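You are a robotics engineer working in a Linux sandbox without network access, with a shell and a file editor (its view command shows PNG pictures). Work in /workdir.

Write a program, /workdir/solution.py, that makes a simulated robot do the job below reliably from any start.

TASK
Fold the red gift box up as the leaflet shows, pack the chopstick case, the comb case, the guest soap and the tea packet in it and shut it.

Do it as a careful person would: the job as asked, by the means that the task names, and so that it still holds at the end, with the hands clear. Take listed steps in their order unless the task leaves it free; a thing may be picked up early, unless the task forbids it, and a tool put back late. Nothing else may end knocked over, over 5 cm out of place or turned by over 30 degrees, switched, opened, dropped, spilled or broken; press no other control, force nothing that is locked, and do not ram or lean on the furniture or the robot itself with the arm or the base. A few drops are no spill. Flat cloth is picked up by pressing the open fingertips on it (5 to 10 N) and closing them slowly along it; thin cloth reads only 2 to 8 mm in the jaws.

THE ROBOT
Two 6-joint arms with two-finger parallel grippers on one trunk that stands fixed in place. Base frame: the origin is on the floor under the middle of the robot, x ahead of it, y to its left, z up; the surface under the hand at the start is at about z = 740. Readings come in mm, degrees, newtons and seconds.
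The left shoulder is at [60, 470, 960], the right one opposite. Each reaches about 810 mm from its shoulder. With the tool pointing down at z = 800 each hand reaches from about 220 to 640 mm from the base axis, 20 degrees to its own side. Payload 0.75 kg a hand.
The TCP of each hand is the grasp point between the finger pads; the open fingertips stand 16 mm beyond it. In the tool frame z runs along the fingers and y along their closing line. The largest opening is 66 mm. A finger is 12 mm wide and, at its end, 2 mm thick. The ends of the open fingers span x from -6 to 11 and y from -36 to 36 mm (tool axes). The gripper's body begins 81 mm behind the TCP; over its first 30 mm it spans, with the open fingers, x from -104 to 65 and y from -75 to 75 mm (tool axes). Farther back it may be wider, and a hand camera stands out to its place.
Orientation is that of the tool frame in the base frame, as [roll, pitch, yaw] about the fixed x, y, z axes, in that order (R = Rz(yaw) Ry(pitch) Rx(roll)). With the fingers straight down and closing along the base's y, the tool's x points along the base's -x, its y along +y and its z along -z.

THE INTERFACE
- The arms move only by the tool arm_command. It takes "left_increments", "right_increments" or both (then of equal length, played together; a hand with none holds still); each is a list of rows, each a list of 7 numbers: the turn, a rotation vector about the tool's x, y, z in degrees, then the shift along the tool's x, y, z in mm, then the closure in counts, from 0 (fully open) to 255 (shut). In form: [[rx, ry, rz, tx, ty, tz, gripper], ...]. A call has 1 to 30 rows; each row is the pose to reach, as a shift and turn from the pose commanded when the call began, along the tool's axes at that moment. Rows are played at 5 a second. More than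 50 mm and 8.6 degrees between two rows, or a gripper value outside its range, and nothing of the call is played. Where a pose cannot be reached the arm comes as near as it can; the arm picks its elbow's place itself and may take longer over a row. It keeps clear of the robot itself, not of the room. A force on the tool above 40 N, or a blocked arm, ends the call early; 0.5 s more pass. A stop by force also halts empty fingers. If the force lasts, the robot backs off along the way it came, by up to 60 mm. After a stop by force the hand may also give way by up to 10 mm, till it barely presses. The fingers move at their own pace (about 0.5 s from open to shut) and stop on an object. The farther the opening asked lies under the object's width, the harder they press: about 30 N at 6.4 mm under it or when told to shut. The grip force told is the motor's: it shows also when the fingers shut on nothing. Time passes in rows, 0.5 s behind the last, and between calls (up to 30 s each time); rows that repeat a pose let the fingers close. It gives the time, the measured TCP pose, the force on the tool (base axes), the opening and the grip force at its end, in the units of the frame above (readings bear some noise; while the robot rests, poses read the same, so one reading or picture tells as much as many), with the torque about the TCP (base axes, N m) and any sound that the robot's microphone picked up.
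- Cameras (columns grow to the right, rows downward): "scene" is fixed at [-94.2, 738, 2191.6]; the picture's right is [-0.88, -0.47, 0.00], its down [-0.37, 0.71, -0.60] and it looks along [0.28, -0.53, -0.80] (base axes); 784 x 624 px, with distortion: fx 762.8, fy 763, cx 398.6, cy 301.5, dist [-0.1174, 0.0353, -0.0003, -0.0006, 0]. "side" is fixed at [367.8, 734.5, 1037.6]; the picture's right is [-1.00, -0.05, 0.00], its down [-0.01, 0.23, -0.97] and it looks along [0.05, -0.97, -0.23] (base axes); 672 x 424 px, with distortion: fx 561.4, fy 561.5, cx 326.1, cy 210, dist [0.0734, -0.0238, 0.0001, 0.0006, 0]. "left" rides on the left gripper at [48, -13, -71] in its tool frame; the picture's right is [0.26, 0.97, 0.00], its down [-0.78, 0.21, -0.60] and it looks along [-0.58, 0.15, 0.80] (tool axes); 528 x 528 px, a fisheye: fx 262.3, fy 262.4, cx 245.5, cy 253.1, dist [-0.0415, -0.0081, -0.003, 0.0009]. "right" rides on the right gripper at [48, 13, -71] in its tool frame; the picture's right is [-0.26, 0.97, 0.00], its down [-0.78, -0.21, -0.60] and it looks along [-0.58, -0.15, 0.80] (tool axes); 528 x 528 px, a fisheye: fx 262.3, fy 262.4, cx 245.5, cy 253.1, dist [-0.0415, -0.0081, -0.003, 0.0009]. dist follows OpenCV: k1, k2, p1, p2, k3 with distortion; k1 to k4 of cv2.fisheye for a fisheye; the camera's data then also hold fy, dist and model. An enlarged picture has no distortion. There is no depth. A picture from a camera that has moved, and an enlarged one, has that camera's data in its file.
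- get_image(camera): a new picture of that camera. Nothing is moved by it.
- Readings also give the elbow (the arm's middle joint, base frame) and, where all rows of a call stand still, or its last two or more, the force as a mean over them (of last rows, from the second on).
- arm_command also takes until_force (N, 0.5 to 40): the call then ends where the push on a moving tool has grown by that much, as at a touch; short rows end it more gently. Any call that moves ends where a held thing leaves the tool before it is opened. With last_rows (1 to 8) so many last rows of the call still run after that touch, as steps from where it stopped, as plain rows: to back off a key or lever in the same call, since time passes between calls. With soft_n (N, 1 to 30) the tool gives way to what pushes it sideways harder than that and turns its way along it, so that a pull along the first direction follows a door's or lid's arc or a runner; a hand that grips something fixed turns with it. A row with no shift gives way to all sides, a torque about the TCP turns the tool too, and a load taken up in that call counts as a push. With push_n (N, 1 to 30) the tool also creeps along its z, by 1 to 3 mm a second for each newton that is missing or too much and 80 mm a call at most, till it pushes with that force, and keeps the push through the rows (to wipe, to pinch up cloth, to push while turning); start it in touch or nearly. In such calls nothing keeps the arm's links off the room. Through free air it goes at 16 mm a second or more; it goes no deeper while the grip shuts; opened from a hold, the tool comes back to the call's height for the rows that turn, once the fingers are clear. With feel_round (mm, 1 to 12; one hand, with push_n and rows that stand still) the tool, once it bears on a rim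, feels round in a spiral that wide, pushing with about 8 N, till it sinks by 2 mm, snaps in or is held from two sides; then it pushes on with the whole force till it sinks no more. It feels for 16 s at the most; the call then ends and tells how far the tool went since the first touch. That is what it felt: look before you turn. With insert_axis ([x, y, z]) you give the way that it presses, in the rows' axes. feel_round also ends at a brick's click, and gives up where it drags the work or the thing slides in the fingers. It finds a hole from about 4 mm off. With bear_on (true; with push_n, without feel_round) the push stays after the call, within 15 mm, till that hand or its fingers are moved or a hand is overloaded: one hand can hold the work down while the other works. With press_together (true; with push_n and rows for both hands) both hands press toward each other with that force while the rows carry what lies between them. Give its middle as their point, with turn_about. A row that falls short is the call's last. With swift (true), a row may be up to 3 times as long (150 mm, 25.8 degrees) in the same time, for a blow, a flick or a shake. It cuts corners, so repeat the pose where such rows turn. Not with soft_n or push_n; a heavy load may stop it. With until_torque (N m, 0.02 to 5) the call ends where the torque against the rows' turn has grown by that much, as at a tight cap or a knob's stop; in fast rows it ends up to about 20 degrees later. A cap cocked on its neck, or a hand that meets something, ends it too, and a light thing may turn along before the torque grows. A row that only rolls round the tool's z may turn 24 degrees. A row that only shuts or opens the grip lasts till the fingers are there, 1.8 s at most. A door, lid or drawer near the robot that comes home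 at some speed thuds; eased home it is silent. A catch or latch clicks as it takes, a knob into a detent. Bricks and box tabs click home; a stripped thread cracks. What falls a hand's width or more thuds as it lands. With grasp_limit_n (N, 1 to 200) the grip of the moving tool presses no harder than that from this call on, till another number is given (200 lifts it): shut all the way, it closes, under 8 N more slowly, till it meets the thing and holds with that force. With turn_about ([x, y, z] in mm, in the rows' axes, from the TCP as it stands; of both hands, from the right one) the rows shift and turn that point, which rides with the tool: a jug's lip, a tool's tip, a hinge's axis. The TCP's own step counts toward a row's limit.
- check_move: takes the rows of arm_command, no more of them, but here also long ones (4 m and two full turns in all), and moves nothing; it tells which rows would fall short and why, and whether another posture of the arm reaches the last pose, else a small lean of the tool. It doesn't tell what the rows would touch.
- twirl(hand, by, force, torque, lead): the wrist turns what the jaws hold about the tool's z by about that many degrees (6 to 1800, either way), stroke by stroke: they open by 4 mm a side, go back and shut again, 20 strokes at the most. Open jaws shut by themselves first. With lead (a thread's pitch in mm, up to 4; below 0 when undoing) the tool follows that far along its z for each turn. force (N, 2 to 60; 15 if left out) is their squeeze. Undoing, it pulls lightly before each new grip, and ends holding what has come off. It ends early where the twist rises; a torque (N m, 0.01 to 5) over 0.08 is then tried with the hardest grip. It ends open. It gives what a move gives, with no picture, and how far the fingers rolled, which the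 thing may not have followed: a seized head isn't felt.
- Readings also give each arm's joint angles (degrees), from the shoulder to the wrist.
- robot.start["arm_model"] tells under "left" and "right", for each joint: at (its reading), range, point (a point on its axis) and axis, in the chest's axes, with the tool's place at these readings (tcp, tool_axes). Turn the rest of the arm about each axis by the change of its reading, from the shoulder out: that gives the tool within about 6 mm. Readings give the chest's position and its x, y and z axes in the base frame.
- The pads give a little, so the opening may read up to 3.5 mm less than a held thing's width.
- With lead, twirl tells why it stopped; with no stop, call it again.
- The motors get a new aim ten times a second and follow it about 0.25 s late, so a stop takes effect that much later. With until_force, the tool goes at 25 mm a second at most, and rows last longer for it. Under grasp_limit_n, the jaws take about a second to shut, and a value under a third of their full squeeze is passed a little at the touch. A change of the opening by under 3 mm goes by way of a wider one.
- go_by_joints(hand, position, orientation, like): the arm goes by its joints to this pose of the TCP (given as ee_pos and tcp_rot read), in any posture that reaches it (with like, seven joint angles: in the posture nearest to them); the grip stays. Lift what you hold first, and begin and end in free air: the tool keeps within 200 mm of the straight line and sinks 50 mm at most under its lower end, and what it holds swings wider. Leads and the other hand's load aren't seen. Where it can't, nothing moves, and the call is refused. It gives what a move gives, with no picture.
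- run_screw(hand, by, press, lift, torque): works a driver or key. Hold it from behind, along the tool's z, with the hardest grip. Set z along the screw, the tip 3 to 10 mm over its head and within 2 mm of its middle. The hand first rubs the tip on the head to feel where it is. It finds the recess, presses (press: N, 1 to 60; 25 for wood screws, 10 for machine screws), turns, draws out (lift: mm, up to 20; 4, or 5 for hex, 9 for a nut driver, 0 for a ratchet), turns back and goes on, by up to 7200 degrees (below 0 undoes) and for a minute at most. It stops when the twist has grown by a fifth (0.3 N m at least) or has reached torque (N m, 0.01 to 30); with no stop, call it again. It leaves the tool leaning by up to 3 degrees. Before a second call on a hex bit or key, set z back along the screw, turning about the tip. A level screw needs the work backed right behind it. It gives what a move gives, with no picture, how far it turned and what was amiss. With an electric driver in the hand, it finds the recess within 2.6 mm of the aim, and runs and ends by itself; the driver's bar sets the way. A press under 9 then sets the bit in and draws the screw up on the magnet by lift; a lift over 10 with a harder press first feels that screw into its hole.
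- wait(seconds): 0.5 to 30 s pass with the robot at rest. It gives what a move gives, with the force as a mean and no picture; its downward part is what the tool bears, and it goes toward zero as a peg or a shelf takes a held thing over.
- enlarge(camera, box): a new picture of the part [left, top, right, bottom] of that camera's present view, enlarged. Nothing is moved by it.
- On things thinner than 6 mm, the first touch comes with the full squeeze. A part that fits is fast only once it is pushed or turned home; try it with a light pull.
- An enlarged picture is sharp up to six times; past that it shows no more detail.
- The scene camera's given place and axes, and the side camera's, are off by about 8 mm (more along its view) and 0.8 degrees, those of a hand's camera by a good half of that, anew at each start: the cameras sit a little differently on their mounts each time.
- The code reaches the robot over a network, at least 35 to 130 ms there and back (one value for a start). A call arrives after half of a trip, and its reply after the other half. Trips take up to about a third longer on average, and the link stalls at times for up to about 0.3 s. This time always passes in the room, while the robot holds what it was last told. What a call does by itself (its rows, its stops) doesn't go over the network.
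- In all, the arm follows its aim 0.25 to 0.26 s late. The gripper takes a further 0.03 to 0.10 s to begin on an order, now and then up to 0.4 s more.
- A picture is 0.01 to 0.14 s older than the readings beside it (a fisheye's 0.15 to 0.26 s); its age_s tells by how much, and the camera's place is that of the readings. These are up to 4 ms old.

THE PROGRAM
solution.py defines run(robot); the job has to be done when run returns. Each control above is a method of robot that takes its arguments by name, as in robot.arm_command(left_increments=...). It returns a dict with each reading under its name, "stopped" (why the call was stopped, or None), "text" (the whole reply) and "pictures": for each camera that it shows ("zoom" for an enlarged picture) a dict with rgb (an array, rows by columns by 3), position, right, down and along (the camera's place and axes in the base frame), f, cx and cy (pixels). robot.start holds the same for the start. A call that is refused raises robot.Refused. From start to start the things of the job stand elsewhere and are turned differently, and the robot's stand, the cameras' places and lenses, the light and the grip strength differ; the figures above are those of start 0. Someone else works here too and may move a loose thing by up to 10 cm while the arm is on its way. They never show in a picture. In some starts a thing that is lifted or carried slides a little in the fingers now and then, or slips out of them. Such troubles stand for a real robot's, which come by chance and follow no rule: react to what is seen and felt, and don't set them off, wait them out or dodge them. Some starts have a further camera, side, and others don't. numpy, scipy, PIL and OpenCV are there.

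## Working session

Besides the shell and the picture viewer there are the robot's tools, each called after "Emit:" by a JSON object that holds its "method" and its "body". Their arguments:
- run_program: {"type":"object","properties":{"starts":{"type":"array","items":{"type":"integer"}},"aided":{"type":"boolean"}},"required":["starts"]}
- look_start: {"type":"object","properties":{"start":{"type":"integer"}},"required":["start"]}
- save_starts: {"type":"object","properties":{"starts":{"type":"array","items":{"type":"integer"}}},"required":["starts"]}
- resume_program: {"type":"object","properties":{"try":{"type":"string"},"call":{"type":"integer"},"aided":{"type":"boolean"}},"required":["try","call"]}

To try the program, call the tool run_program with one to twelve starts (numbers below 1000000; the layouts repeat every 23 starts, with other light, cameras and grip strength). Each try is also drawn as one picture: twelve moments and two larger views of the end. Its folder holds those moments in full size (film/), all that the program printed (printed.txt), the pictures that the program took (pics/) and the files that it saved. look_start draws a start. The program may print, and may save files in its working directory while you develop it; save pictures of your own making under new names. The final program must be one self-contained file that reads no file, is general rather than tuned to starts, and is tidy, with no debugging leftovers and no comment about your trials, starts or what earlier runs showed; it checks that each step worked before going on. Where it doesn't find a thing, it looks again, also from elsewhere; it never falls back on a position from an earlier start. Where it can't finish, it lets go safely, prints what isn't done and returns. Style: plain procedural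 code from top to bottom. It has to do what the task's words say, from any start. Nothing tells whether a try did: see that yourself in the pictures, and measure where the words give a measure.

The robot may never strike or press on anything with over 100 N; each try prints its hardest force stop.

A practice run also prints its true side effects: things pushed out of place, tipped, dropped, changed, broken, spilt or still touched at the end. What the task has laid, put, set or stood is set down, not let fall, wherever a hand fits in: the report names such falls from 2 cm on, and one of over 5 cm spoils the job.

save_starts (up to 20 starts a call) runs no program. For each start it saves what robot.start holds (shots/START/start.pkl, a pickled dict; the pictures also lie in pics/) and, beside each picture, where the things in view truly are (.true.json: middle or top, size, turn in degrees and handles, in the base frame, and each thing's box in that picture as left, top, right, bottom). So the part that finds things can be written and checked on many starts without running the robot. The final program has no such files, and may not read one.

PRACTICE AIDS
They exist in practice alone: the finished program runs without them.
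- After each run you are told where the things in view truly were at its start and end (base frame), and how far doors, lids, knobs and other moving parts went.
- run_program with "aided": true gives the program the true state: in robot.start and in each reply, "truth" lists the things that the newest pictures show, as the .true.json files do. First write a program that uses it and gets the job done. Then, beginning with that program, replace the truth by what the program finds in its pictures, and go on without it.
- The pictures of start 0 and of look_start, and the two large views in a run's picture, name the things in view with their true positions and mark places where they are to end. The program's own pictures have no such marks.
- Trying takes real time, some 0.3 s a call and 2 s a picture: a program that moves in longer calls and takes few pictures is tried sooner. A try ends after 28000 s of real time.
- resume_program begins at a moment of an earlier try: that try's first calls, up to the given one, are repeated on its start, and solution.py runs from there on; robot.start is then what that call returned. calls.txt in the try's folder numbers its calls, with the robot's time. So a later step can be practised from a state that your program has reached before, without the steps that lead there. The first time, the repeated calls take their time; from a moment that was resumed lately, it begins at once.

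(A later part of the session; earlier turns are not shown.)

```bash
cd /workdir; cat src/c_model.py src/d_cam.py src/e_calib.py src/g_hold.py
```

```text
# ---------------------------------------------------------------- the box's shape
# Box axes: u from the front wall toward the lid, v to the left, w up; mm on the flat blank.

CARD = 1.5


def mirrored(half):
    return half + [(u, -v) for u, v in half[::-1]]


def make_panels():
    """name: (parent, a point on the crease, the crease's axis, outline)"""
    ear = [(58, 98.5), (58, 145.8), (62.3, 150), (95.1, 150), (109.1, 125), (111.1, 98.5)]
    wing = [(114.9, 92.7), (116.4, 100.7), (119.7, 108), (126.2, 116.5), (134.7, 124.5), (146.7, 132),
            (161.2, 141.1), (200.3, 141.1), (217.8, 92.7)]
    panels = {
        'base': (None, (0, 0), X, mirrored([(-56, 100.5), (56, 100.5)])),
        'front': ('base', (-56, 0), Y,
                  mirrored([(-102, 0.01), (-103.5, 5.5), (-107, 9.5), (-112.6, 11), (-112.6, 98.5), (-56, 98.5)])),
        'back': ('base', (56, 0), -Y, mirrored([(56, 98.5), (113, 98.5)])),
        'lid': ('back', (113, 0), -Y, mirrored([(113, 92.7), (222, 92.7)])),
        'tuck': ('lid', (222, 0), -Y,
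                 mirrored([(222, 88.1), (251.5, 88.1), (260, 86.4), (267, 81.7), (271.8, 74.5), (273.5, 66.1)]))}
    for side, s in SIDE.items():
        for name, parent, crease, outline in (
                ('front ear', 'front', 98.5, [(-u, v) for u, v in ear]),
                ('back ear', 'back', 98.5, ear),
                ('wing', 'lid', 92.7, wing),
                ('outer', 'base', 100.5, [(-56.5, 100.5), (-56.5, 157.7), (56.5, 157.7), (56.5, 100.5)]),
                ('top', side + ' outer', 157.7, [(-53.6, 157.7), (-53.4, 162.5), (53.4, 162.5), (53.6, 157.7)]),
                ('inner', side + ' top', 162.5, [(-53.4, 162.5), (-50.6, 217.8), (50.6, 217.8), (53.4, 162.5)])):
            panels[side + ' ' + name] = (parent, (0, crease * s), X * s, [(u, v * s) for u, v in outline])
    return panels


def sample_rim(outline, step=4.0):
    """Points along an outline with their outward directions, and the ring of points between them."""
    a = np.array(outline, float)
    b = np.roll(a, -1, 0)
    sense = np.sign((a[:, 0] * b[:, 1] - a[:, 1] * b[:, 0]).sum())
    points, normals, ring = [], [], []
    for p, q in zip(a, b):
        n, d = max(1, round(np.linalg.norm(q - p) / step)), unit(q - p)
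        for k in range(n):
            points.append([*(p + (q - p) * (k + 0.5) / n), 0])
            ring.append([*(p + (q - p) * k / n), 0])
            normals.append([sense * d[1], -sense * d[0], 0])
    return np.array(points), np.array(normals), np.array(ring)


def flat_outline():
    """The points of the panels' rims that border the table while the blank lies flat."""
    points, normals = [], []
    for name, (p, d, _) in RIMS.items():
        free = np.ones(len(p), bool)
        for panel in PANELS.values():
            outline = np.array(panel[3], np.float32)
            free &= np.array([cv2.pointPolygonTest(outline, (u, v), True) < -1 for u, v, _ in p + 3.3 * d])
        if name.endswith('inner'):
            free &= ~((np.abs(np.abs(p[:, 0]) - 30) < 13) & (np.abs(p[:, 1]) > 216))
        points.append(p[free])
        normals.append(d[free])
    return np.vstack(points), np.vstack(normals)


PANELS = make_panels()
RIMS = {name: sample_rim(panel[3]) for name, panel in PANELS.items()}
FLAT_POINTS, FLAT_NORMALS = flat_outline()
BOX = {'x': 0.0, 'y': 0.0, 'yaw': 0.0}


def frames(box):
    """For each panel the turn and shift that carry its flat coordinates into the room."""
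    result = {'base': (rot(Z, box['yaw']), vec(box['x'], box['y'], TABLE + CARD / 2))}
    for name, (parent, point, axis, _) in PANELS.items():
        if parent:
            (R, t), Q, p = result[parent], rot(axis, box.get(name, 0)), vec(*point, 0)
            result[name] = (R @ Q, t + R @ (p - Q @ p))
    return result


def at(u, v, w):
    """The room's point at box coordinates u, v and height w over the table."""
    return vec(BOX['x'], BOX['y'], TABLE) + rot(Z, BOX['yaw']) @ vec(u, v, w)


def in_box(p):
    return rot(Z, -BOX['yaw']) @ (p - vec(BOX['x'], BOX['y'], TABLE))


def lean(azimuth, tilt, spin):
    """tool(), with the directions counted from the box's u."""
    return tool(azimuth + BOX['yaw'], tilt, spin + BOX['yaw'])


def on_panel(name, u, v, w, angle=None):
    """The room's point at a panel's flat coordinates, with its crease at that angle."""
    R, t = frames(BOX if angle is None else dict(BOX, **{name: angle}))[name]
    return R @ vec(u, v, w) + t


def on_wall(end, angle, r, v, off):
    """The point r up the back (end 1) or front wall (end -1) at that angle, off its outer face."""
    c, s = np.cos(np.radians(angle)), np.sin(np.radians(angle))
    return at(end * (56 + r * c + off * s), v, CARD / 2 + r * s - off * c)


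# ---------------------------------------------------------------- cameras

def camera_pose(picture):
    u, _, vt = np.linalg.svd(np.stack([picture['right'], picture['down'], picture['along']], 1))
    return u @ vt, np.array(picture['position'], float)


def project(picture, points, pose=None):
    R, t = pose or picture['pose']
    c = (np.asarray(points, float) - t) @ R
    x, y, z = c[..., 0], c[..., 1], c[..., 2]
    k = picture.get('dist')
    if picture.get('model') == 'fisheye':
        r = np.hypot(x, y) + 1e-9
        angle = np.arctan2(r, z)
        a2 = np.minimum(angle, 1.5) ** 2
        s = angle * (1 + a2 * (k[0] + a2 * (k[1] + a2 * (k[2] + a2 * k[3])))) / r
        a, b = x * s, y * s
    else:
        a, b = x / np.maximum(z, 1e-3), y / np.maximum(z, 1e-3)
        if picture.get('model') == 'radial':
            r2 = np.minimum(a * a + b * b, 1.5)
            s = 1 + r2 * (k[0] + r2 * (k[1] + r2 * k[4]))
            a, b = (a * s + 2 * k[2] * a * b + k[3] * (r2 + 2 * a * a),
                    b * s + k[2] * (r2 + 2 * b * b) + 2 * k[3] * a * b)
    return np.stack([picture['f'] * a + picture['cx'], picture.get('fy', picture['f']) * b + picture['cy']], -1)


def hand_camera(hand, q):
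    """True pose of a hand's camera at the joint readings q."""
    s, mount = SIDE[hand], ARM[hand]['mount']
    p, R = tip_at(hand, q)
    axes = np.array([[0.2559 * s, -0.7757, -0.5769], [0.9667, 0.2054 * s, 0.1525 * s], [0, -0.5968, 0.8024]])
    return R @ turn(mount[3:]) @ axes, p + R @ (vec(48, -13 * s, -70.5) + mount[:3] - TIP)


def take(camera):
    picture = STATE['robot'].get_image(camera=camera)['pictures'][camera]
    picture['camera'] = camera
    if camera in SIDE:
        picture['joints'] = read_joints(camera)
        picture['pose'] = hand_camera(camera, picture['joints'])
    else:
        picture['pose'] = STATE.get(camera) or camera_pose(picture)
    return picture


def card_maps(picture):
    """How red each pixel is, and its green value, in which card and table differ most."""
    if 'red' not in picture:
        f = cv2.GaussianBlur(picture['rgb'].astype(np.float32), (0, 0), 0.6) + 2
        picture['red'], picture['green'] = (f[..., 0] - np.maximum(f[..., 1], f[..., 2])) / f[..., 0], f[..., 1]
    return picture['red'], picture['green']


def find_edges(picture, pixels, normals, reach):
    """Offset along each normal to the nearest step from card to something bright, and whether there is one."""
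    red, green = card_maps(picture)
    s = np.arange(-reach - 3, reach + 3.01, 0.5)
    c = pixels[:, None, :] + s[None, :, None] * normals[:, None, :]
    r, g = (map_coordinates(m, [c[..., 1], c[..., 0]], order=1) for m in (red, green))
    middle, g0, g1 = (g[:, :-12] + g[:, 12:]) / 2, g[:, 6:-6], g[:, 7:-5]
    step = (r[:, :-12] > 0.42) & (r[:, 12:] < 0.25) & (g[:, 12:] > 1.6 * g[:, :-12]) & (g0 <= middle) & (g1 > middle)
    offsets = s[6:-6] + 0.5 * (middle - g0) / np.maximum(g1 - g0, 1e-3)
    best = np.arange(len(pixels)), np.argmin(np.where(step, np.abs(offsets), 1e9), 1)
    return offsets[best], step[best]


def edge_normals(picture, points, along, outward, pose):
    pixels = project(picture, points, pose)
    t = project(picture, points + along, pose) - pixels
    n = np.stack([t[:, 1], -t[:, 0]], 1) / (np.linalg.norm(t, axis=1)[:, None] + 1e-9)
    return pixels, n * np.sign(((project(picture, points + outward, pose) - pixels) * n).sum(1))[:, None]


def fit_camera(picture, reaches=(40, 30, 20, 14, 10, 6, 4, 3, 3)):
    """The camera's true pose from the flat blank's outline, with its weight matrix; None if too little shows."""
    (R0, t0), (B, b) = picture['pose'], frames(BOX)['base']
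    points, outward = FLAT_POINTS @ B.T + b, FLAT_NORMALS @ B.T
    points = points + np.where(((t0 - points) * outward).sum(1) > 0, -CARD / 2, CARD / 2)[:, None] * Z
    x, prior = np.zeros(6), vec(10, 10, 10, 4, 4, 4) ** -2

    def pose(x):
        return turn(x[3:]) @ R0, t0 + x[:3]

    for reach in reaches:
        pixels, normals = edge_normals(picture, points, np.cross(Z, outward), outward, pose(x))
        d, ok = find_edges(picture, pixels, normals, reach)
        if ok.sum() < 30:
            return None
        J = np.stack([((project(picture, points[ok], pose(x + 0.01 * e)) - pixels[ok]) * normals[ok]).sum(1) * 100
                      for e in np.eye(6)], 1)
        d, dx = d[ok], np.zeros(6)
        for _ in range(5):
            w = 1 / (1 + ((d - J @ dx) / (0.15 * reach)) ** 2) / (0.15 * reach + 0.3) ** 2
            weight = J.T @ (J * w[:, None]) + np.diag(prior)
            dx = np.linalg.solve(weight, J.T @ (w * d) - prior * x)
        x = x + dx
    close = np.abs(d - J @ dx) < 1
    return (pose(x), weight) if close.sum() > 60 and close.mean() > 0.8 else None


def fit_arm(hand, views, touches=()):
    """Joint offsets, shift and camera mount that explain the camera poses seen at the given joint readings."""
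    arm = ARM[hand]
    spread = vec(0.7, 0.7, 0.7, 4, 4, 4, 7, 7, 1.5, 4, 4, 4, 0.5, 0.5, 0.5)
    roots = [np.linalg.cholesky(np.linalg.inv(np.linalg.inv(w) + np.diag(vec(.3, .3, .3, .07, .07, .07) ** 2))).T
             for _, _, w in views]

    def errors(x):
        arm.update(offset=x[:6], shift=x[6:9], mount=x[9:])
        result = []
        for (q, (R, t), _), root in zip(views, roots):
            Rm, tm = hand_camera(hand, q)
            result.extend(root @ np.r_[tm - t, turn_vector(Rm @ R.T)])
        for q in touches:
            p, R = tip_at(hand, q)
            result.append((p[2] - drop(R) - TABLE - CARD) / 0.1)
        return np.r_[result, x / spread]

    fit = least_squares(errors, np.r_[arm['offset'], arm['shift'], arm['mount']], loss='soft_l1', f_scale=2)
    return np.sqrt(np.mean(errors(fit.x)[:6 * len(views)] ** 2))


# ---------------------------------------------------------------- getting ready

def park_pose(hand):
    return vec(250, 400 * SIDE[hand], 985), tool(0, 0, 0)


def park(hand):
    p, R = aim(hand)
    move(hand, [(vec(p[0], p[1], max(p[2], 930)), R), park_pose(hand)], 220)


def calibrate(hand):
    """Look at the flat blank from many postures and learn where the hand truly is."""
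    s, views = SIDE[hand], []
    for x, y, z, azimuth, tilt, spin in (
            (330, 30, 900, 130, 25, -30), (400, 0, 860, 170, 35, -10), (330, -10, 830, 110, 35, 20),
            (300, 40, 850, 80, 25, 50), (370, 60, 880, 110, 5, 0), (390, 20, 830, 120, 25, -60),
            (310, 0, 870, 140, 35, -100), (290, -20, 840, 100, 30, -60)):
        p = vec(x + 0.5 * (BOX['x'] - 350), s * y + 0.6 * BOX['y'], z)
        R = tool(s * azimuth, tilt, s * spin)
        while joints_for(hand, p, R) is None or joints_for(hand, p, R)[2] < 25:
            p = p + 10 * unit(vec(60, 470 * s, z) - p)
        move(hand, [(p, R)], 200)
        rest()
        note_rest(hand)
        picture = take(hand)
        found = fit_camera(picture)
        if found:
            views.append((picture['joints'], *found))
            error = fit_arm(hand, views)
    if len(views) < 5 or error > 3:
        raise Failed('the %s hand could not take its bearings from the blank' % hand)
    ARM[hand]['views'] = views
    return len(views), error


def touch_blank(hand):
    s, views = SIDE[hand], ARM[hand]['views']
    R = tool(s * 110, 35 if hand == 'left' else 15, 0)
    move(hand, [(at(0, 70 * s, 30), R)], 150, SHUT)
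    move(hand, [(at(0, 70 * s, -4), R)], 30)
    error = fit_arm(hand, views, [read_joints(hand)])
    move(hand, [(at(0, 70 * s, 60), R)])
    return len(views), error


# ---------------------------------------------------------------- holding, sliding and lifting the card

def way(u, v, w=0):
    """The room's direction for a direction in box axes."""
    return rot(Z, BOX['yaw']) @ vec(u, v, w)


def press(spots, force, grip=SHUT):
    """Set the fingertips on the card, {hand: (u, v, axes)}, and press with that force."""
    move_both({hand: [(at(u, v, 25), R)] for hand, (u, v, R) in spots.items()}, 150, dict.fromkeys(spots, grip))
    move_both({hand: [(at(u, v, CARD + drop(R) - 0.5), R)] for hand, (u, v, R) in spots.items()}, 40)
    play({hand: [ARM[hand]['aim']] * 3 for hand in spots}, None, dict.fromkeys(spots, -force * Z))


def slide_box(x, y, yaw):
    """Draw the card over the table under both hands' fingertips."""
    press({'left': (10, 130, tool(110, 10, -20)), 'right': (30, -130, tool(-110, 0, 20))}, 5)
    spots = {hand: in_box(tip(hand)[0]) * vec(1, 1, 0) for hand in SIDE}
    start, goal = vec(BOX['x'], BOX['y'], BOX['yaw']), vec(x, y, yaw)
    paths = {hand: [vec(*pose[:2], aim(hand)[0][2]) + rot(Z, pose[2]) @ spots[hand]
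                    for pose in np.linspace(start, goal, 5)[1:]] for hand in SIDE}
    drags = {}
    for hand in SIDE:
        ahead = unit(paths[hand][-1] - aim(hand)[0])
        force = 11 - 5 * ahead @ unit(aim(hand)[0] - vec(60, 470 * SIDE[hand], TABLE))
        drags[hand] = force * (0.5 * ahead - Z)
    play({hand: [ARM[hand]['aim']] for hand in SIDE}, None, drags)
    move_together({hand: [(p, None) for p in paths[hand]] for hand in SIDE}, 40)
    move_together({hand: [(aim(hand)[0] + (paths[hand][-1] - tip(hand)[0]) * vec(1, 1, 0), None)] for hand in SIDE}, 25)
    left, right = tip('left')[0], tip('right')[0]
    line, was = left - right, spots['left'] - spots['right']
    yaw = np.degrees(np.arctan2(was[0], was[1]) - np.arctan2(line[0], line[1]))
    centre = (left + right - rot(Z, yaw) @ (spots['left'] + spots['right'])) / 2
    BOX.update(x=centre[0], y=centre[1], yaw=yaw)
    let_go('left', 'right')


def let_go(*hands, height=40):
    """Take the push off without drawing the card along, and lift the hands."""
    for hand in hands:
        ARM[hand]['aim'] = read_joints(hand)
    play({hand: plan(hand, [(tip(hand)[0] + 2 * Z, None)], 10, 2) for hand in hands}, None, dict.fromkeys(hands, np.zeros(3)))
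    move_both({hand: [(aim(hand)[0] + height * Z, None)] for hand in hands})
```

```bash
cd /workdir; cat src/h_fold.py
```

```text
# ---------------------------------------------------------------- folding the tray

def flap_pose(hand, x, z, tilt, gap, spin=0, u=-8):
    """The hand leaned outward, its outer fingertip x inside the side's crease and z over the table."""
    s = SIDE[hand]
    return at(u, s * (100.5 - x), z) + gap / 2 * way(0, -s * cosd(tilt), sind(tilt)), lean(90 * s, tilt, spin)


def trace(hand, steps, speed, spin=0, u=-8, force=None):
    """Lead the outer fingertip through the steps (x, z, tilt, gap)."""
    for x, z, tilt, gap in steps:
        move(hand, [flap_pose(hand, x, z, tilt, gap, spin, u)], speed, counts(gap),
             None if force is None else force * way(0, -SIDE[hand]), gradual=True)
        repf('%d %d' % (x, z), hand)  #dev


def round_knee(angle, radius, tilt, gap):
    """The step that has the fingertip on the inner wall while that swings about the slightly raised outer wall's end."""
    return -56.5 - radius * cosd(angle) - sind(angle), 9 + radius * sind(angle) - 1.5 * cosd(angle), tilt, gap


def lift_flap(hand):
    """Stroke the side flap's edge off the table, hook under it and bend the inner wall up."""
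    swing(hand, [flap_pose(hand, -150, 70, 3, 66)], OPEN)
    for tilt, reach, force in ((3, -115.3, 8), (28, -113.3, 4)):
        level = 1.3 * (tilt > 3)
        move(hand, [flap_pose(hand, -127, 8 + level, tilt, 66, 0, -2)])
        trace(hand, [(-125, level - 2, tilt, 66)], 30, u=-2)
        trace(hand, [(reach, level - 1.5, tilt, 66)], 15, force=force)
        if tilt == 3:
            trace(hand, [(reach, 6, tilt, 66)], 15)
            trace(hand, [(-126, 6, tilt, 66)], 30, force=0)
    for step, force in (((-113, 8, 24, 66), 3), ((-112, 18, 16, 66), 3), ((-109, 30, 9, 66), 2), ((-102, 36, 8, 66), 0)):
        flap(hand, 8, step[1])  #dev
        trace(hand, [step], 30, force=force)
    flap(hand, 8, 60)  #dev
    trace(hand, [round_knee(50, 50, 8, 50), round_knee(70, 47, 8, 36)], 30)


def take_handle():
    """Pinch the right inner wall upright, to tip the blank by it."""
    flap('right', 2, 80)  #dev
    trace('right', [round_knee(90, 40, 2, 24), (-63.5, 21, 0, 10)], 40, u=0)
    return at(0, -160, 21), lean(-90, 0, 0)


def crease_walls():
    """Pin the front and then the back wall and tip the rest of the blank, so that each keeps a slope."""
    p0, R0 = take_handle()
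    for name, end, before, most, pin in (('front', -1, 20, 50, (-102, 25, lean(92, 30, -90))),
                                         ('back', 1, 29, 74, (104, 70, lean(92, 33, 5)))):
        mark('crease ' + name)  #dev
        R1, crease = rot(way(0, -end), before) @ R0, at(56 * end, 0, CARD / 2)

        def tip_through(first, last):
            turns = [rot(way(0, end), angle) for angle in np.linspace(first, last, 6)[1:]]
            move('right', [(crease + Q @ (p0 - crease), Q @ R1) for Q in turns], 50)
            rep('tip %d' % last, 'right', name, 'right outer', 'right top', 'right inner')  #dev

        set_grip('right', counts(10))
        move('right', [(p0, R1)], 60)
        set_grip('right', SHUT)
        let_go('left')
        press({'left': pin}, 14)
        free = 0.535 * (most - 8.5)
        tip_through(0, most)
        rest(2)
        tip_through(most, free)
        let_go('left', height=30)
        move('left', [(aim('left')[0] + way(0, 130, 90), None)])
        tip_through(free, 0)
        BOX[name] = free
        if end < 0:
            press({'left': (0, 60, lean(92, 30, -30))}, 14)
    hold_left_flap()
    set_grip('right', counts(30))
    move('right', [(p0 + way(-15, -25, 30), None), (p0 + way(-30, -30, 75), None)], 60)
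    flap('right', 2, 47)  #dev


def hold_left_flap():
    move('left', [(at(0, 158, 70), lean(88, 40, -90))], grip=OPEN)
    press({'left': (0, 158, lean(88, 40, -90))}, 22, OPEN)


def raise_back_wall():
    """Take the lid's side between the open jaws and swing it far over, so that the back wall stays upright."""
    def fork(angle, off=-12, skew=25, dip=2, r=112):
        return on_wall(1, angle, r, -84, off), rot(way(0, -1), angle) @ lean(skew - 90, 90 - dip, skew + 180)

    p, R = fork(BOX['back'], -13, 15, 7)
    move('right', [(at(-10, -200, 120), lean(-90, 15, -70)), (at(110, -200, 120), lean(-80, 50, -150)),
                   (p + way(0, -70, 40), R), (p + way(0, -70, 0), R)], grip=OPEN)
    move('right', [(p, R)], 60)
    set_grip('right', 160)
    move('right', [fork(45, skew=20), fork(62), fork(80), fork(98), fork(115, skew=28, dip=0),
                   fork(135, -12, 30, -5, 118), fork(151, -12, 32, -12, 122)], 60)
    rep('over', 'right', 'back', 'lid')  #dev
    rest(30)
    move('right', [fork(130, skew=30, dip=-3), fork(105, dip=0), fork(82, 0)], 60)
    BOX['back'] = 84
    withdraw('right', 85, grip=80)


def raise_front_wall():
    """Hook one finger under the front wall's edge and fold it far over, so that it stays upright."""
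    def hook(angle, depth, gap):
        R = lean(180, 16, 90)
        p = on_wall(-1, angle, 56.6, -30, 0.75) + depth * R[:, 2] if angle < 70 \
            else on_wall(-1, angle, 56.6 - depth, -30, 0.75)
        return p + gap / 2 * way(cosd(16), 0, sind(16)), R

    p, R = hook(BOX['front'], 18, 66)
    swing('right', [(at(-60, -230, 150), lean(-90, 10, 0)), (p + way(-5, 0) - 60 * R[:, 2], R)], OPEN)
    move('right', [(p + way(-5, 0), R)], 50)
    move('right', [(p, R)], 20)
    move('right', [hook(30, 16, 66), hook(45, 13, 66), hook(70, 10, 66), hook(90, 10, 66)], 40)
    set_grip('right', 60)
    move('right', [hook(angle, 10, 50) for angle in (110, 130, 150)], 40)
    rep('over', 'right', 'front')  #dev
    rest(30)
    move('right', [hook(angle, 10, 50) for angle in (125, 100, 72)], 60)
    BOX['front'] = 85
    move('right', [(aim('right')[0] + 60 * Z, None)])


def hold_inside():
    """Press on the floor with the right hand, whose flank then keeps the front wall from tipping in."""
    R = lean(-90, 0, 180)
    swing('right', [(at(-25, -70, 110), R)], 60)
    move('right', [(at(-25, -70, 25), R)])
    press({'right': (-34, -70, R)}, 20, 60)


def fold_ear(hand, wall):
    """Push the ear far round with the shut fingertips; each step is (angle, height, distance, azimuth, tilt, spin)."""
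    s, end, name = SIDE[hand], 1 if wall == 'back' else -1, '%s %s ear' % (hand, wall)
    mark(name)  #dev
    if name == 'right back ear':
        steps = ((0, 36, 14, 76, 50, 0), (15, 36, 6, 80, 50, 0), (40, 36, 6, 85, 48, 0), (80, 36, 6, 90, 42, 0),
                 (110, 36, 6, 94, 41, 0), (135, 36, 6, 98, 41, 0), (150, 36, 5, 100, 42, 0))
    elif wall == 'back':
        steps = ((0, 25, 14, 76, 52, 0), (15, 24, 6, 80, 52, 0), (40, 22, 6, 85, 51, 0), (80, 16, 6, 90, 48, 0),
                 (110, 14, 6, 96, 48, 0), (135, 14, 6, 99, 48, 0), (150, 14, 5, 100, 48, 0))
    else:
        steps = ((0, 20, 14, 165, 24, 0), (15, 20, 6, 160, 22, -5), (40, 18, 6, 145, 19, -40),
                 (80, 16, 6, 120, 18, -100), (110, 14, 6, 90, 21, -150), (135, 14, 6, 75, 24, -170),
                 (150, 14, 5, 65, 24, -175))

    def poses(steps, more=0):
        return [(on_panel(name, end * (56 + height), s * 138.5, -off - more, angle),
                 lean(s * azimuth, tilt, s * spin)) for angle, height, off, azimuth, tilt, spin in steps]

    p, R = poses(steps)[0]
    swing(hand, [(p + 70 * Z, R)], SHUT)
    move(hand, [(p, R)], 80)
    if 'DRY' in globals():  #dev
        for st in steps[1:]: globals()['steps'](hand, name, [(st[0], poses([st])[0])], 50)  #dev
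    move(hand, poses(steps[-1:] if 'DRY' in globals() else steps[1:]), 50)
    rep('over', hand, name, wall)  #dev
    rest(10)
    BOX[name] = 88
    move(hand, poses(steps[-2:2:-1], 3), 80)
    move(hand, [(aim(hand)[0] + way(0, 15 * s) - 70 * aim(hand)[1][:, 2], None)])
    rep('out', hand, name, wall)  #dev


def right_the_back_wall():
    R = lean(90, 50, 0)
    move('left', [(at(40, 185, 115), R), (on_wall(1, 68, 120, 170, 17), R), (on_wall(1, 68, 120, 124, 17), R)])
    move('left', [(on_wall(1, angle, 120, 124, 17), R) for angle in (80, 91, 78)], 50)
    move('left', [(on_wall(1, 78, 120, 175, 14), R)])
    swing('left', [(at(-20, 200, 110), lean(110, 25, 0))])


def right_the_front_wall():
    R = lean(160, 22, -30)
    swing('left', [(on_wall(-1, 66, 45, 82, 10) + 60 * Z, R)])
    move('left', [(on_wall(-1, 66, 45, 82, 10), R)])
    move('left', [(on_wall(-1, angle, 45, 82, off), R) for angle, off in ((80, 6), (90, 5), (72, 8))], 50)
    move('left', [(aim('left')[0] + 70 * Z, R)])


def leave_flap(hand):
    flap(hand, 2, 40)  #dev
    trace(hand, [round_knee(95, 44, 8, 36), round_knee(60, 44, 8, 50), (-120, 34, 8, 66)], 60)


def bend_knee(hand):
    """Bend both creases of the wall's top well, and lift the outer wall so that a finger fits under it."""
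    def clamp(outer, inner, r=38):
        return flap_pose(hand, -58 * cosd(outer) - r * cosd(inner), 58 * sind(outer) + r * sind(inner) + 2,
                         90 - inner, 0, 180)

    move(hand, [(aim(hand)[0] + 60 * Z, None)])
    swing(hand, [flap_pose(hand, -124, 95, 10, 66, 180)], OPEN)
    trace(hand, [(-124, 10, 10, 66), (-112, 13, 10, 66), (-102, 26, 10, 66)], 60, 180)
    flap(hand, 8, 80)  #dev
    trace(hand, [round_knee(50, 44, 10, 56), round_knee(70, 44, 10, 44), round_knee(90, 42, 12, 40),
                 round_knee(112, 42, 16, 40), (-31, 34, 25, 32), (-27, 26, 28, 24)], 45, 180)
    rest(3)
    trace(hand, [(-34, 38, 22, 32), round_knee(92, 34, 4, 20)], 50, 180)
    move(hand, [clamp(3, 88)], 30, SHUT, gradual=True)
    repf('shut', hand)  #dev
    move(hand, [clamp(15, 92), clamp(30, 98), clamp(52, 100), clamp(22, 98)], 40)
    set_grip(hand, OPEN)


def roll_side(hand):
    """Stand the outer wall up with one finger and roll the inner wall down with the other."""
    flap(hand, 18, 82); mark('under')  #dev
    trace(hand, [(-70, 12, 20, 66), (-55, 13, 22, 66)], 50, 180)
    for angle in (35, 50, 65, 78, 89):
        flap(hand, angle, 82); mark('outer')  #dev
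        trace(hand, [(-53 * cosd(angle) - sind(angle), 53 * sind(angle) - cosd(angle), 27, 66)], 40, 180)
    flap(hand, 90, 90, 80); mark('roll')  #dev
    STATE['clicks'] = 0
    trace(hand, [(-2, 50, 27, 50), (-1, 38, 24, 50), (-1, 27, 15, 42), (-1, 17, 5, 30), (-1, 10, 0, 24)], 20, 180)
    for gap in (5, 3.5, 5.5, 0):
        for z, force in ((19, 0), (10, 12)):
            move(hand, [flap_pose(hand, -2, z, 0, 6, 180)], 8, counts(gap), -force * Z, True)
            repf('%s %s clicks %d' % (gap, z, STATE['clicks']), hand)  #dev
        if STATE['clicks'] >= 2:
            set_grip(hand, SHUT)
            flap(hand, 90, 90, 90)  #dev
            return
        move(hand, [flap_pose(hand, -1, 10, 0, 16, 180)], 20, counts(16), np.zeros(3))
    if 'DRY' not in globals():  #dev
        raise Failed('the %s side wall did not click home' % hand)


def carry_box(hand, x, y, yaw):
    """Draw the box over the table by the side wall that the hand holds."""
    p, R = aim(hand)
    spot, Q = in_box(p), rot(Z, yaw - BOX['yaw'])
    BOX.update(x=x, y=y, yaw=yaw)
    move(hand, [(at(*spot), Q @ R)], 60)
    push(hand, -16 * Z)
```

```bash
cd /workdir; cat src/i_pack.py src/j_lid.py; echo ------; cat dev/y1.py; echo -----; cat dev/devtools.py; cat build.py
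```

```text
# ---------------------------------------------------------------- picking and placing

# name: length, width, height
ITEMS = {'guest soap': (62, 40, 18), 'tea packet': (58, 42, 18), 'comb case': (85, 36, 16),
         'chopstick case': (140, 26, 17)}
# name: u, v, the height it rests at, the direction of its length, how far from its middle the hand stands along u
PLACES = {'guest soap': (-2, 52, CARD, 0, -9), 'tea packet': (-2, -52, CARD, 0, -9), 'comb case': (1, 0, CARD, 0, -12),
          'chopstick case': (-14, 0, CARD + 18, 90, 0)}

HAND_POINTS = np.array([(x, y, -d) for d, xs, ys in ((0, (0,), (-33, 0, 33)), (50, (-22, 22), (-55, 0, 55)),
                                                     (90, (-22, 20, 62), (-26, 0, 26)), (90, (-22, 20), (-76, -50, 50, 76)),
                                                     (115, (-113, -90, -65), (-23, 0, 23))) for x in xs for y in ys])
TALL = [(vec(542, 335, 740), vec(20, 115, 145)), (vec(325, 295, 740), vec(11, 11, 80)), (vec(415, 295, 740), vec(11, 11, 80))]


def ease(hand, p, R):
    """How far the joints stay from where the arm works badly, in degrees; below zero it is no good."""
    q = joints_for(hand, p, R)
    return -99 if q is None else min(q[2] - 35, q[4] - 25, 122 - q[4], 64 - q[1], 165 - abs(q[5]))


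def room(p, R):
    """How far the hand stays from the things that stand in its way."""
    points = p + HAND_POINTS @ R.T
    return min(np.linalg.norm(np.maximum(np.abs(points - middle) - half, 0), axis=1).min() for middle, half in TALL) - 8


def grips_on(item):
    """Ways to take a lying thing across its width, the plainest first: (cost, direction of its length, axes)."""
    ways = []
    for flip in (0, 180):
        for skew in (0, -12, 12, -24, 24):
            for along in (0, -8, 8, -16, 16, -24, 24, -32, 32):
                for across in (0, -8, 8):
                    spin = item['yaw'] + flip + skew
                    R = rot(Z, spin) @ rot(X, across) @ tool(0, along, 0)
                    ways.append((abs(along) + 2.5 * abs(across) + 1.5 * abs(skew), spin, R))
    return sorted(ways, key=lambda way: way[0])


def take_item(hand, name, p, R):
    """Close the jaws on the thing at p and lift it."""
    width = ITEMS[name][1]
    move(hand, [(vec(*aim(hand)[0][:2], max(aim(hand)[0][2], TABLE + 150)), None)])
    swing(hand, [(vec(*p[:2], TABLE + 150), R)], OPEN)
    move(hand, [(p + 35 * Z, R)])
    move(hand, [(p, R)], 40)
    set_grip(hand, SHUT, grasp_limit_n=20)
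    STATE['carrying'] = True
    rep('took', hand)  #dev
    move(hand, [(p + 20 * Z, R)], 40)
    move(hand, [(vec(*p[:2], TABLE + 110), R)])


def set_down(hand, name, p, R):
    move(hand, [(p - 15 * R[:, 2], R)], 80)
    move(hand, [(p - 2 * Z, R)], 20)
    rep('down', hand)  #dev
    STATE['carrying'] = False
    set_grip(hand, counts(ITEMS[name][1] + 6), grasp_limit_n=200)


def stand_by(hand):
    """Take the hand out sideways, clear of the box and its lid."""
    move(hand, [(at(-40, 220 * SIDE[hand], 150), None)])


def pack(name, item):
    hand = 'left' if item['y'] > BOX['y'] else 'right'
    u, v, floor, direction, offset = PLACES[name]
    for cost, spin, R in grips_on(item):
        for goal in (180,) if direction == 0 else (90, -90):
            low = 5 + ITEMS[name][1] / 2 * abs(R[2, 1])
            p = vec(item['x'], item['y'], TABLE + low) - offset * vec(cosd(spin), sind(spin), 0)
            p1 = at(u + offset, v, floor + low + abs(v) / 20)
            R1 = rot(way(1, 0), 8 * np.sign(v)) @ rot(Z, BOX['yaw'] + goal - spin) @ R
            if min(ease(hand, p, R), ease(hand, p1, R1), room(p, R)) > 0 and R1[:, 2] @ way(1, 0) > -0.05 and R1[2, 2] < -0.95:
                print(name, hand, cost, joints_for(hand, p, R), joints_for(hand, p1, R1))  #dev
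                mark(name)  #dev
                take_item(hand, name, p, R)
                way_in = [(at(-40, 220 * SIDE[hand], 110), R1), (at(-40, 0.8 * v, 105), R1), (p1 - 65 * R1[:, 2], R1)]
                swing(hand, way_in[:1])
                move(hand, way_in[1:])
                set_down(hand, name, p1, R1)
                move(hand, way_in[::-1], 100)
                return
    raise Failed('no way to take the ' + name)


# ---------------------------------------------------------------- the lid

def on_lid(slope, r, v, off):
    """The point r along the lid, which rises at that slope from its hinge, off its outer face."""
    hinge = on_wall(1, BOX['back'], 57, v, 0)
    return hinge + way(-r * cosd(slope) + off * sind(slope), 0, r * sind(slope) + off * cosd(slope))


def on_tuck(slope, bend, d, v, off):
    """The point d along the tuck flap, which is bent by that much, off its outer face."""
    a = slope - bend
    return on_lid(slope, 109, v, 0) + way(-d * cosd(a) + off * sind(a), 0, d * sind(a) + off * cosd(a))


def lid_state(slope, bend):  #dev
    BOX.update(lid=180 - BOX['back'] - slope, tuck=bend)  #dev


def hold_wall(hand):
    """Pinch a finished side wall and keep it down on the table."""
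    R = lean(0, 0, 180)
    swing(hand, [(at(-20, 98 * SIDE[hand], 110), R)], counts(30))
    move(hand, [(at(-20, 98 * SIDE[hand], 30), R)], 80)
    set_grip(hand, SHUT)
    push(hand, -14 * Z)


def leave_wall(hand):
    ARM[hand]['aim'] = read_joints(hand)
    play({hand: [ARM[hand]['aim']] * 3}, {hand: counts(24)}, {hand: np.zeros(3)})
    move(hand, [(aim(hand)[0] * vec(1, 1, 0) + (TABLE + 110) * Z, None)], 80)
    regain(hand)


def bend_tuck(hand):
    """Pinch the tuck flap from the side and roll the wrist to crease it."""
    s, slope = SIDE[hand], 180 - BOX['back'] - BOX.get('lid', 0)

    def pinch(bend, v=72):
        return on_tuck(slope, bend, 30, s * v, 0), rot(way(0, -1), bend + 90 - slope) @ lean(90 * s, 90, 90 * s)

    swing(hand, [pinch(0, 170)], counts(50))
    move(hand, [pinch(0)], 80)
    set_grip(hand, SHUT)
    for bend in (25, 50, 75, 100, 112, 80, 52):  #dev
        lid_state(slope, bend)  #dev
        move(hand, [pinch(bend)], 60)  #dev
        rep('tuck %d' % bend, hand, 'tuck', 'lid', 'back')  #dev
    set_grip(hand, counts(24))
    move(hand, [pinch(52, 160)])


def fold_wing(hand):
    """Push the wing far round with the shut fingertips, so that it keeps a right angle."""
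    s, name = SIDE[hand], hand + ' wing'

    def pose(angle, off, azimuth):
        return on_panel(name, 113 + 54, s * (92.7 + 39), -off, angle), lean(s * azimuth, 62, -90 * s)

    steps = ((0, 16, 74), (15, 6, 76), (40, 4, 80), (80, 4, 90), (110, 4, 96), (135, 3, 100), (155, 1, 104))
    p, R = pose(*steps[0])
    swing(hand, [(p + way(0, 40 * s, 50), R)], SHUT)
    move(hand, [(p, R)], 80)
    for st in steps[1:]:  #dev
        globals()['steps'](hand, name, [(st[0], pose(*st))], 50, ('lid', 'back'))  #dev
    rest(10)
    BOX[name] = 88
    move(hand, [pose(135, 8, 100), pose(110, 8, 96), pose(80, 10, 90)], 80)
    withdraw(hand, 60)
    rep('out', hand, name, 'lid', 'back')  #dev


def steer(slope, bend, d, gap):
    """The left hand astride the lid's corner: one fingertip d along the tuck flap, the other on the lid."""
    forward = np.degrees(np.arcsin((d * sind(bend) - 4 * cosd(bend) + 2.5) / gap)) - slope
    R = rot(way(0, -1), forward) @ lean(90, np.interp(slope, (35, 85), (12, 52)), -90)
    corner = 5 * abs(R[:, 0] @ way(sind(slope - bend), 0, cosd(slope - bend)))
    return on_tuck(slope, bend, d, 8, 1.5 + corner) + gap / 2 * way(cosd(forward), 0, sind(forward)), R


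def back_the_box():
    """Set the right fingertips behind the back wall, so that the box cannot slide away."""
    wrist = unit(way(0.47, -0.6, 0.66))
    across = unit(np.cross(way(1, 0), wrist))
    R = np.stack([np.cross(across, -wrist), across, -wrist], 1)
    if R[:, 0] @ way(1, 0) > 0:
        R = R @ rot(Z, 180)
    p = on_wall(1, BOX['back'], 32, -5, 6)
    swing('right', [(p + way(40, -160, 60), R)], counts(40))
    move('right', [(p + way(18, -30, 15), R)])
    move('right', [(p, R)], 25)


def shut_lid():
    def go(slope, bend, d, gap):  #dev
        lid_state(slope, bend); mark('steer %d' % slope)  #dev
        move('left', [steer(slope, bend, d, gap)], 30, counts(gap), (bend > 50) * way(1.2 * cosd(slope), 0, -3.5), True)  #dev
        rep('steer %d %d' % (slope, bend), 'left', 'lid', 'tuck', 'left wing', 'right wing', 'back', 'front')  #dev

    slope = 180 - BOX['back'] - BOX['lid']
    p, R = steer(slope, 46, 38, 66)
    swing('left', [(p + way(10, 150, 30), R)], OPEN)
    move('left', [(p + way(12, 30, 14), R), (p + way(8, 0, 8), R)])
    for step in ((slope, 46, 38, 66), (slope - 12, 58, 38, 66), (74, 74, 37, 62), (66, 88, 36, 58), (60, 98, 35, 54)):
        go(*step)
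    back_the_box()
    rep('backed','right')  #dev
    for step in ((50, 105, 34, 50), (40, 107, 33, 50), (30, 107, 33, 50), (18, 105, 32, 50)):
        go(*step)
    snap('11')  #dev
    for slope, forward, gap in ((13, 13, 58), (7, 2, 66), (-1, -6, 66)):
        lid_state(slope, 85); mark('press')  #dev
        R = rot(way(0, -1), forward) @ lean(90, 12, -90)
        move('left', [(on_lid(slope, 68, 8, 2) - gap / 2 * way(cosd(forward), 0, sind(forward)), R)], 20, counts(gap), -5 * Z, True)
        rep('press %d' % slope, 'left', 'lid', 'tuck', 'left wing', 'right wing', 'back', 'front')  #dev
    rest(20)
    snap('pressed')  #dev
    move('left', [(aim('left')[0] + 60 * Z, None)], 30, push=0 * Z)
    withdraw('right', 60)
------
def run(robot):
    boot(robot)
    if phase('cal'):
        for h in SIDE: print(h,calibrate(h)); park(h)
        for h in SIDE: print(touch_blank(h)); park(h)
    if phase('slide'):
        bring(378,-92,0)
    if phase('lift'):
        move('right',[(at(0,-200,110),None)]); press({'left':(0,10,tool(90,35,10))},18); look(); lift_flap('right')
    if phase('crease'):
        crease_walls(); snap('creased')
    if phase('back'):
        look(); raise_back_wall(); take('scene'); truth('back')
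    if phase('front'):
        look(); raise_front_wall(); snap('walls')
    if phase('ears'):
        look(); hold_inside(); let_go('left'); move('left',[(at(30,190,90),None)]); look()
        fold_ear('left','back'); mark('erect'); right_the_back_wall(); fold_ear('left','front'); mark('erect2'); right_the_front_wall(); snap('ears')
    if phase('leftflap'):
        look(); lift_flap('left'); leave_flap('left'); mark('knee'); bend_knee('left'); take('scene'); repf('free','left')
    if phase('leftroll'):
        look(); roll_side('left'); snap('left')
    if phase('carry'):
        let_go('right',height=70); move('right',[(at(-30,-150,130),None)]); regain('right'); carry_box('left',420,40,0); swing('right',[(at(20,-190,130),lean(-90,20,0))]); truth('carried')
    if phase('rightears'):
        look(); fold_ear('right','back'); swing('right',[(at(-20,-200,120),lean(-110,25,0))]); fold_ear('right','front'); snap('ears')
    if phase('rightflap'):
        look(); bend_knee('right'); take('scene'); repf('free','right')
    if phase('rightroll'):
        look(); roll_side('right'); snap('right')
    if phase('topack'):
        leave_wall('left'); stand_by('left'); look(); carry_box('right',345,-45,0); leave_wall('right'); stand_by('right'); take('scene'); look()
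    if phase('pack'):
        for n in ITEMS: take('scene'); look(); pack(n,item_truth(n))
        snap('packed')
    if phase('tuck'):
        look(); hold_wall('right'); bend_tuck('left'); snap('tuck')
    if phase('leftwing'):
        look(); fold_wing('left'); snap('wing')
    if phase('rightwing'):
        look(); hold_wall('left'); leave_wall('right'); stand_by('right'); fold_wing('right'); snap('wing')
    if phase('close'):
        BOX['tuck']=50; leave_wall('left'); stand_by('left'); stand_by('right'); take('scene'); look(); shut_lid(); snap('free'); stand_by('left'); stand_by('right')
        for k in range(3): rest(20); take('scene'); rep('after','left','lid','tuck','left wing','right wing','back','front')
        snap('end')
-----


# ---- dev only
import pickle, json, os
np.set_printoptions(precision=1, suppress=True, linewidth=200)
class Counting:
    def __init__(s, robot): s.r=robot; s.n=0; s.start=robot.start; s.Refused=robot.Refused; s.truth={}; s.log=[]; s.eat(robot.start)
    def eat(s, r):
        for t in r.get('truth') or []:
            s.truth[t['name'].replace('red gift box ','').replace(' wall','').replace('lid wing','wing').replace(' flap','')]=dict(t,n=s.n)
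    def __getattr__(s, k):
        f=getattr(s.r,k)
        def g(**kw):
            s.n+=1; r=f(**kw); s.eat(r)
            if 'left_force' in r:
                old=STATE['reply']; STATE['reply']=r
                with open('log.pkl','ab') as fh: pickle.dump((s.n,k,{h:dict(sent=ARM[h]['sent'],aim=ARM[h]['aim'],heading=ARM[h]['heading'],q=read_joints(h),F=r[h+'_force'],T=r[h+'_ft_torque'],gap=r[h+'_finger_gap']) for h in SIDE}),fh)
                STATE['reply']=old
            if r.get('stopped'): print('STOPPED', s.n, r['stopped'])
            for l in r['text'].split('\n'):
                if 'sound' in l or 'heard' in l or 'click' in l or 'short' in l: print('  TEXT', s.n, l)
            return r
        return g
def truth(label='', names=None):
    R=STATE['robot']; T=R.truth; b=T.get('red gift box')
    s=' '.join('%s=%.0f%s'%(n.replace('left ','L').replace('right ','R').replace(' ',''),t['now'],'' if t['n']>=R.n-1 else '?') for n,t in sorted(T.items()) if 'now' in t and (abs(t['now'])>1.5))
    print('[%d %.0fs] %s |'%(R.n,STATE['reply']['clock'],label), b and (b['centre'],b['yaw']+90,b['tilt']), s)
def where(h):
    r=STATE['reply']; print('     ',h,'tip',in_box(tip(h)[0]),'aim',in_box(aim(h)[0]),'F',rot(Z,-BOX['yaw'])@r[h+'_force'],'gap',r[h+'_finger_gap'])
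def checkpoint(name):
    R=STATE['robot']
    pickle.dump(dict(ARM=ARM,BOX=BOX,STATE={k:v for k,v in STATE.items() if k!='robot'},n=R.n,truth=R.truth),open('cp_%s.pkl'%name,'wb')); print('CHECKPOINT',name,R.n)
def restore(robot,path):
    d=pickle.load(open(path,'rb')); R=Counting(robot); begin(R); R.n=d['n']; R.truth=d['truth']
    [ARM[h].update(d['ARM'][h]) for h in SIDE]; BOX.update(d['BOX']); STATE.update(d['STATE']); STATE['robot']=R; STATE.setdefault('clicks',0); STATE.setdefault('carrying',False)
    STATE['fish']=dict(model='fisheye',f=262.3,fy=262.4,cx=255,cy=258,dist=[-0.0415,-0.0081,-0.003,0.0009])
def snap(label,cam='scene',half=260,centre=None):
    R=STATE['robot']; p=STATE['fixed'][cam]; c=at(30,0,40) if centre is None else centre
    q=project(p,c); w=half*p['f']/np.linalg.norm(c-p['pose'][1]); H,W=p['shape']; hh=w*H/W
    im=R.enlarge(camera=cam,box=[int(max(0,q[0]-w)),int(max(0,q[1]-hh)),int(min(W,q[0]+w)),int(min(H,q[1]+hh))])['pictures']['zoom']['rgb']
    im=np.ascontiguousarray((255*(im/255.)**0.7).astype(np.uint8)[:,:,::-1]); cv2.putText(im,'%d %s'%(R.n,label),(8,30),0,1.0,(0,255,255),2)
    cv2.imwrite('snap_%04d.jpg'%R.n,im); truth(label)
def dev_begin(robot):
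    begin(Counting(robot)); STATE['fish']={k:v for k,v in robot.start['pictures']['right'].items() if k!='rgb'}
    STATE['fixed']={c:dict({k:v for k,v in p.items() if k!='rgb'},pose=camera_pose(p),shape=p['rgb'].shape[:2]) for c,p in robot.start['pictures'].items() if c not in SIDE}
def snaph(label,hand,point,half=44):
    R=STATE['robot']; p=dict(STATE['fish']); q=project(p,point,hand_camera(hand,read_joints(hand))); q=np.clip(q,half,527-half)
    im=R.enlarge(camera=hand,box=[int(q[0]-half),int(q[1]-half),int(q[0]+half),int(q[1]+half)])['pictures']['zoom']['rgb']
    im=np.ascontiguousarray((255*(im/255.)**0.6).astype(np.uint8)[:,:,::-1]); cv2.putText(im,'%d %s'%(R.n,label),(8,30),0,1.0,(0,255,255),2)
    cv2.imwrite('snap_%04d.jpg'%R.n,im)
def ang(name): return STATE['robot'].truth.get(name,{}).get('now')
def look(*a,**k): sync_box()
def sync_box():
    T=STATE['robot'].truth; b=T['red gift box']; BOX.update(x=b['centre'][0],y=b['centre'][1],yaw=b['yaw']+90)
    for n in ('back','lid'):
        if n in T and BOX.get('right inner')==90: BOX[n]=T[n]['now']
def mark(name): STATE['mark']=name
def bring(x,y,yaw):
    if "DRY" in globals(): slide_box(x,y,yaw); return
    for k in range(3):
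        sync_box()
        if np.hypot(BOX['x']-x,BOX['y']-y)<8 and abs(BOX['yaw']-yaw)<3.5: break
        slide_box(x,y,yaw); print('   hands say %.0f %.0f %.1f'%(BOX['x'],BOX['y'],BOX['yaw']),end=' '); truth('slid')
    sync_box()
def boot(robot):
    if RESUME: restore(robot,RESUME)
    else:
        dev_begin(robot); sync_box()
        for h in SIDE: jump(h,*park_pose(h))
def rep(l,hand,*names):
    b=STATE['robot'].truth['red gift box']; r=STATE['reply']
    print('  [%d] %s'%(STATE['robot'].n,l),in_box(tip(hand)[0]),'F',rot(Z,-BOX['yaw'])@r[hand+'_force'],' '.join('%s=%s%s'%(n.replace('left ','L').replace('right ','R'),ang(n),'' if STATE['robot'].truth.get(n,{}).get('n',0)>=STATE['robot'].n else '?') for n in names),b['centre'],b['yaw']+90,b['tilt'],'gap',r[hand+'_finger_gap'])
def steps(hand,name,items,speed=60,names=(),**k):
    for a,pose in items:
        old=BOX.get(name,0); BOX[name]=a
        STATE['blend']=(name,old,a); mark('%s %s'%(name,a) if a>=old else '%s back %s'%(name,a))
        move(hand,[pose],speed,**k); STATE['blend']=None; rep('%s %s'%(name,a),hand,name,*names)
def state(**k): BOX.update({n.replace('_',' '):v for n,v in k.items()})
def flap(hand,a,b,c=0): BOX.update({hand+' outer':a,hand+' top':b,hand+' inner':c})
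def repf(l,hand): rep(l,hand,*[hand+' '+n for n in ('outer','top','inner')])
def phase(name):
    """checkpoint; True if the phase is to be run"""
    global SKIP
    if SKIP and name!=SKIP: return False
    if not SKIP and 'DRY' not in globals(): checkpoint(name)
    SKIP=None; mark(name); return True
def item_truth(n):
    t=STATE['robot'].truth[n]; return dict(x=t['centre'][0],y=t['centre'][1],yaw=t['yaw'])
import sys,glob
parts=[open(f).read() for f in sorted(glob.glob('/workdir/src/*.py'))]
if len(sys.argv)>1:
    parts.append(open('/workdir/dev/devtools.py').read())
    parts.append('RESUME=%r\n'%(sys.argv[2] if len(sys.argv)>2 else None))
    parts.append('SKIP=%r\n'%(sys.argv[2].split('cp_')[1][:-4] if len(sys.argv)>2 else None))
    parts.append(open(sys.argv[1]).read())
open('/workdir/solution.py','w').write(''.join(parts))
open('/workdir/dev/lib.py','w').write(''.join(l for f in sorted(glob.glob('/workdir/src/*.py')) for l in open(f) if not l.rstrip().endswith('#dev')))
compile(''.join(parts),'solution.py','exec')
```

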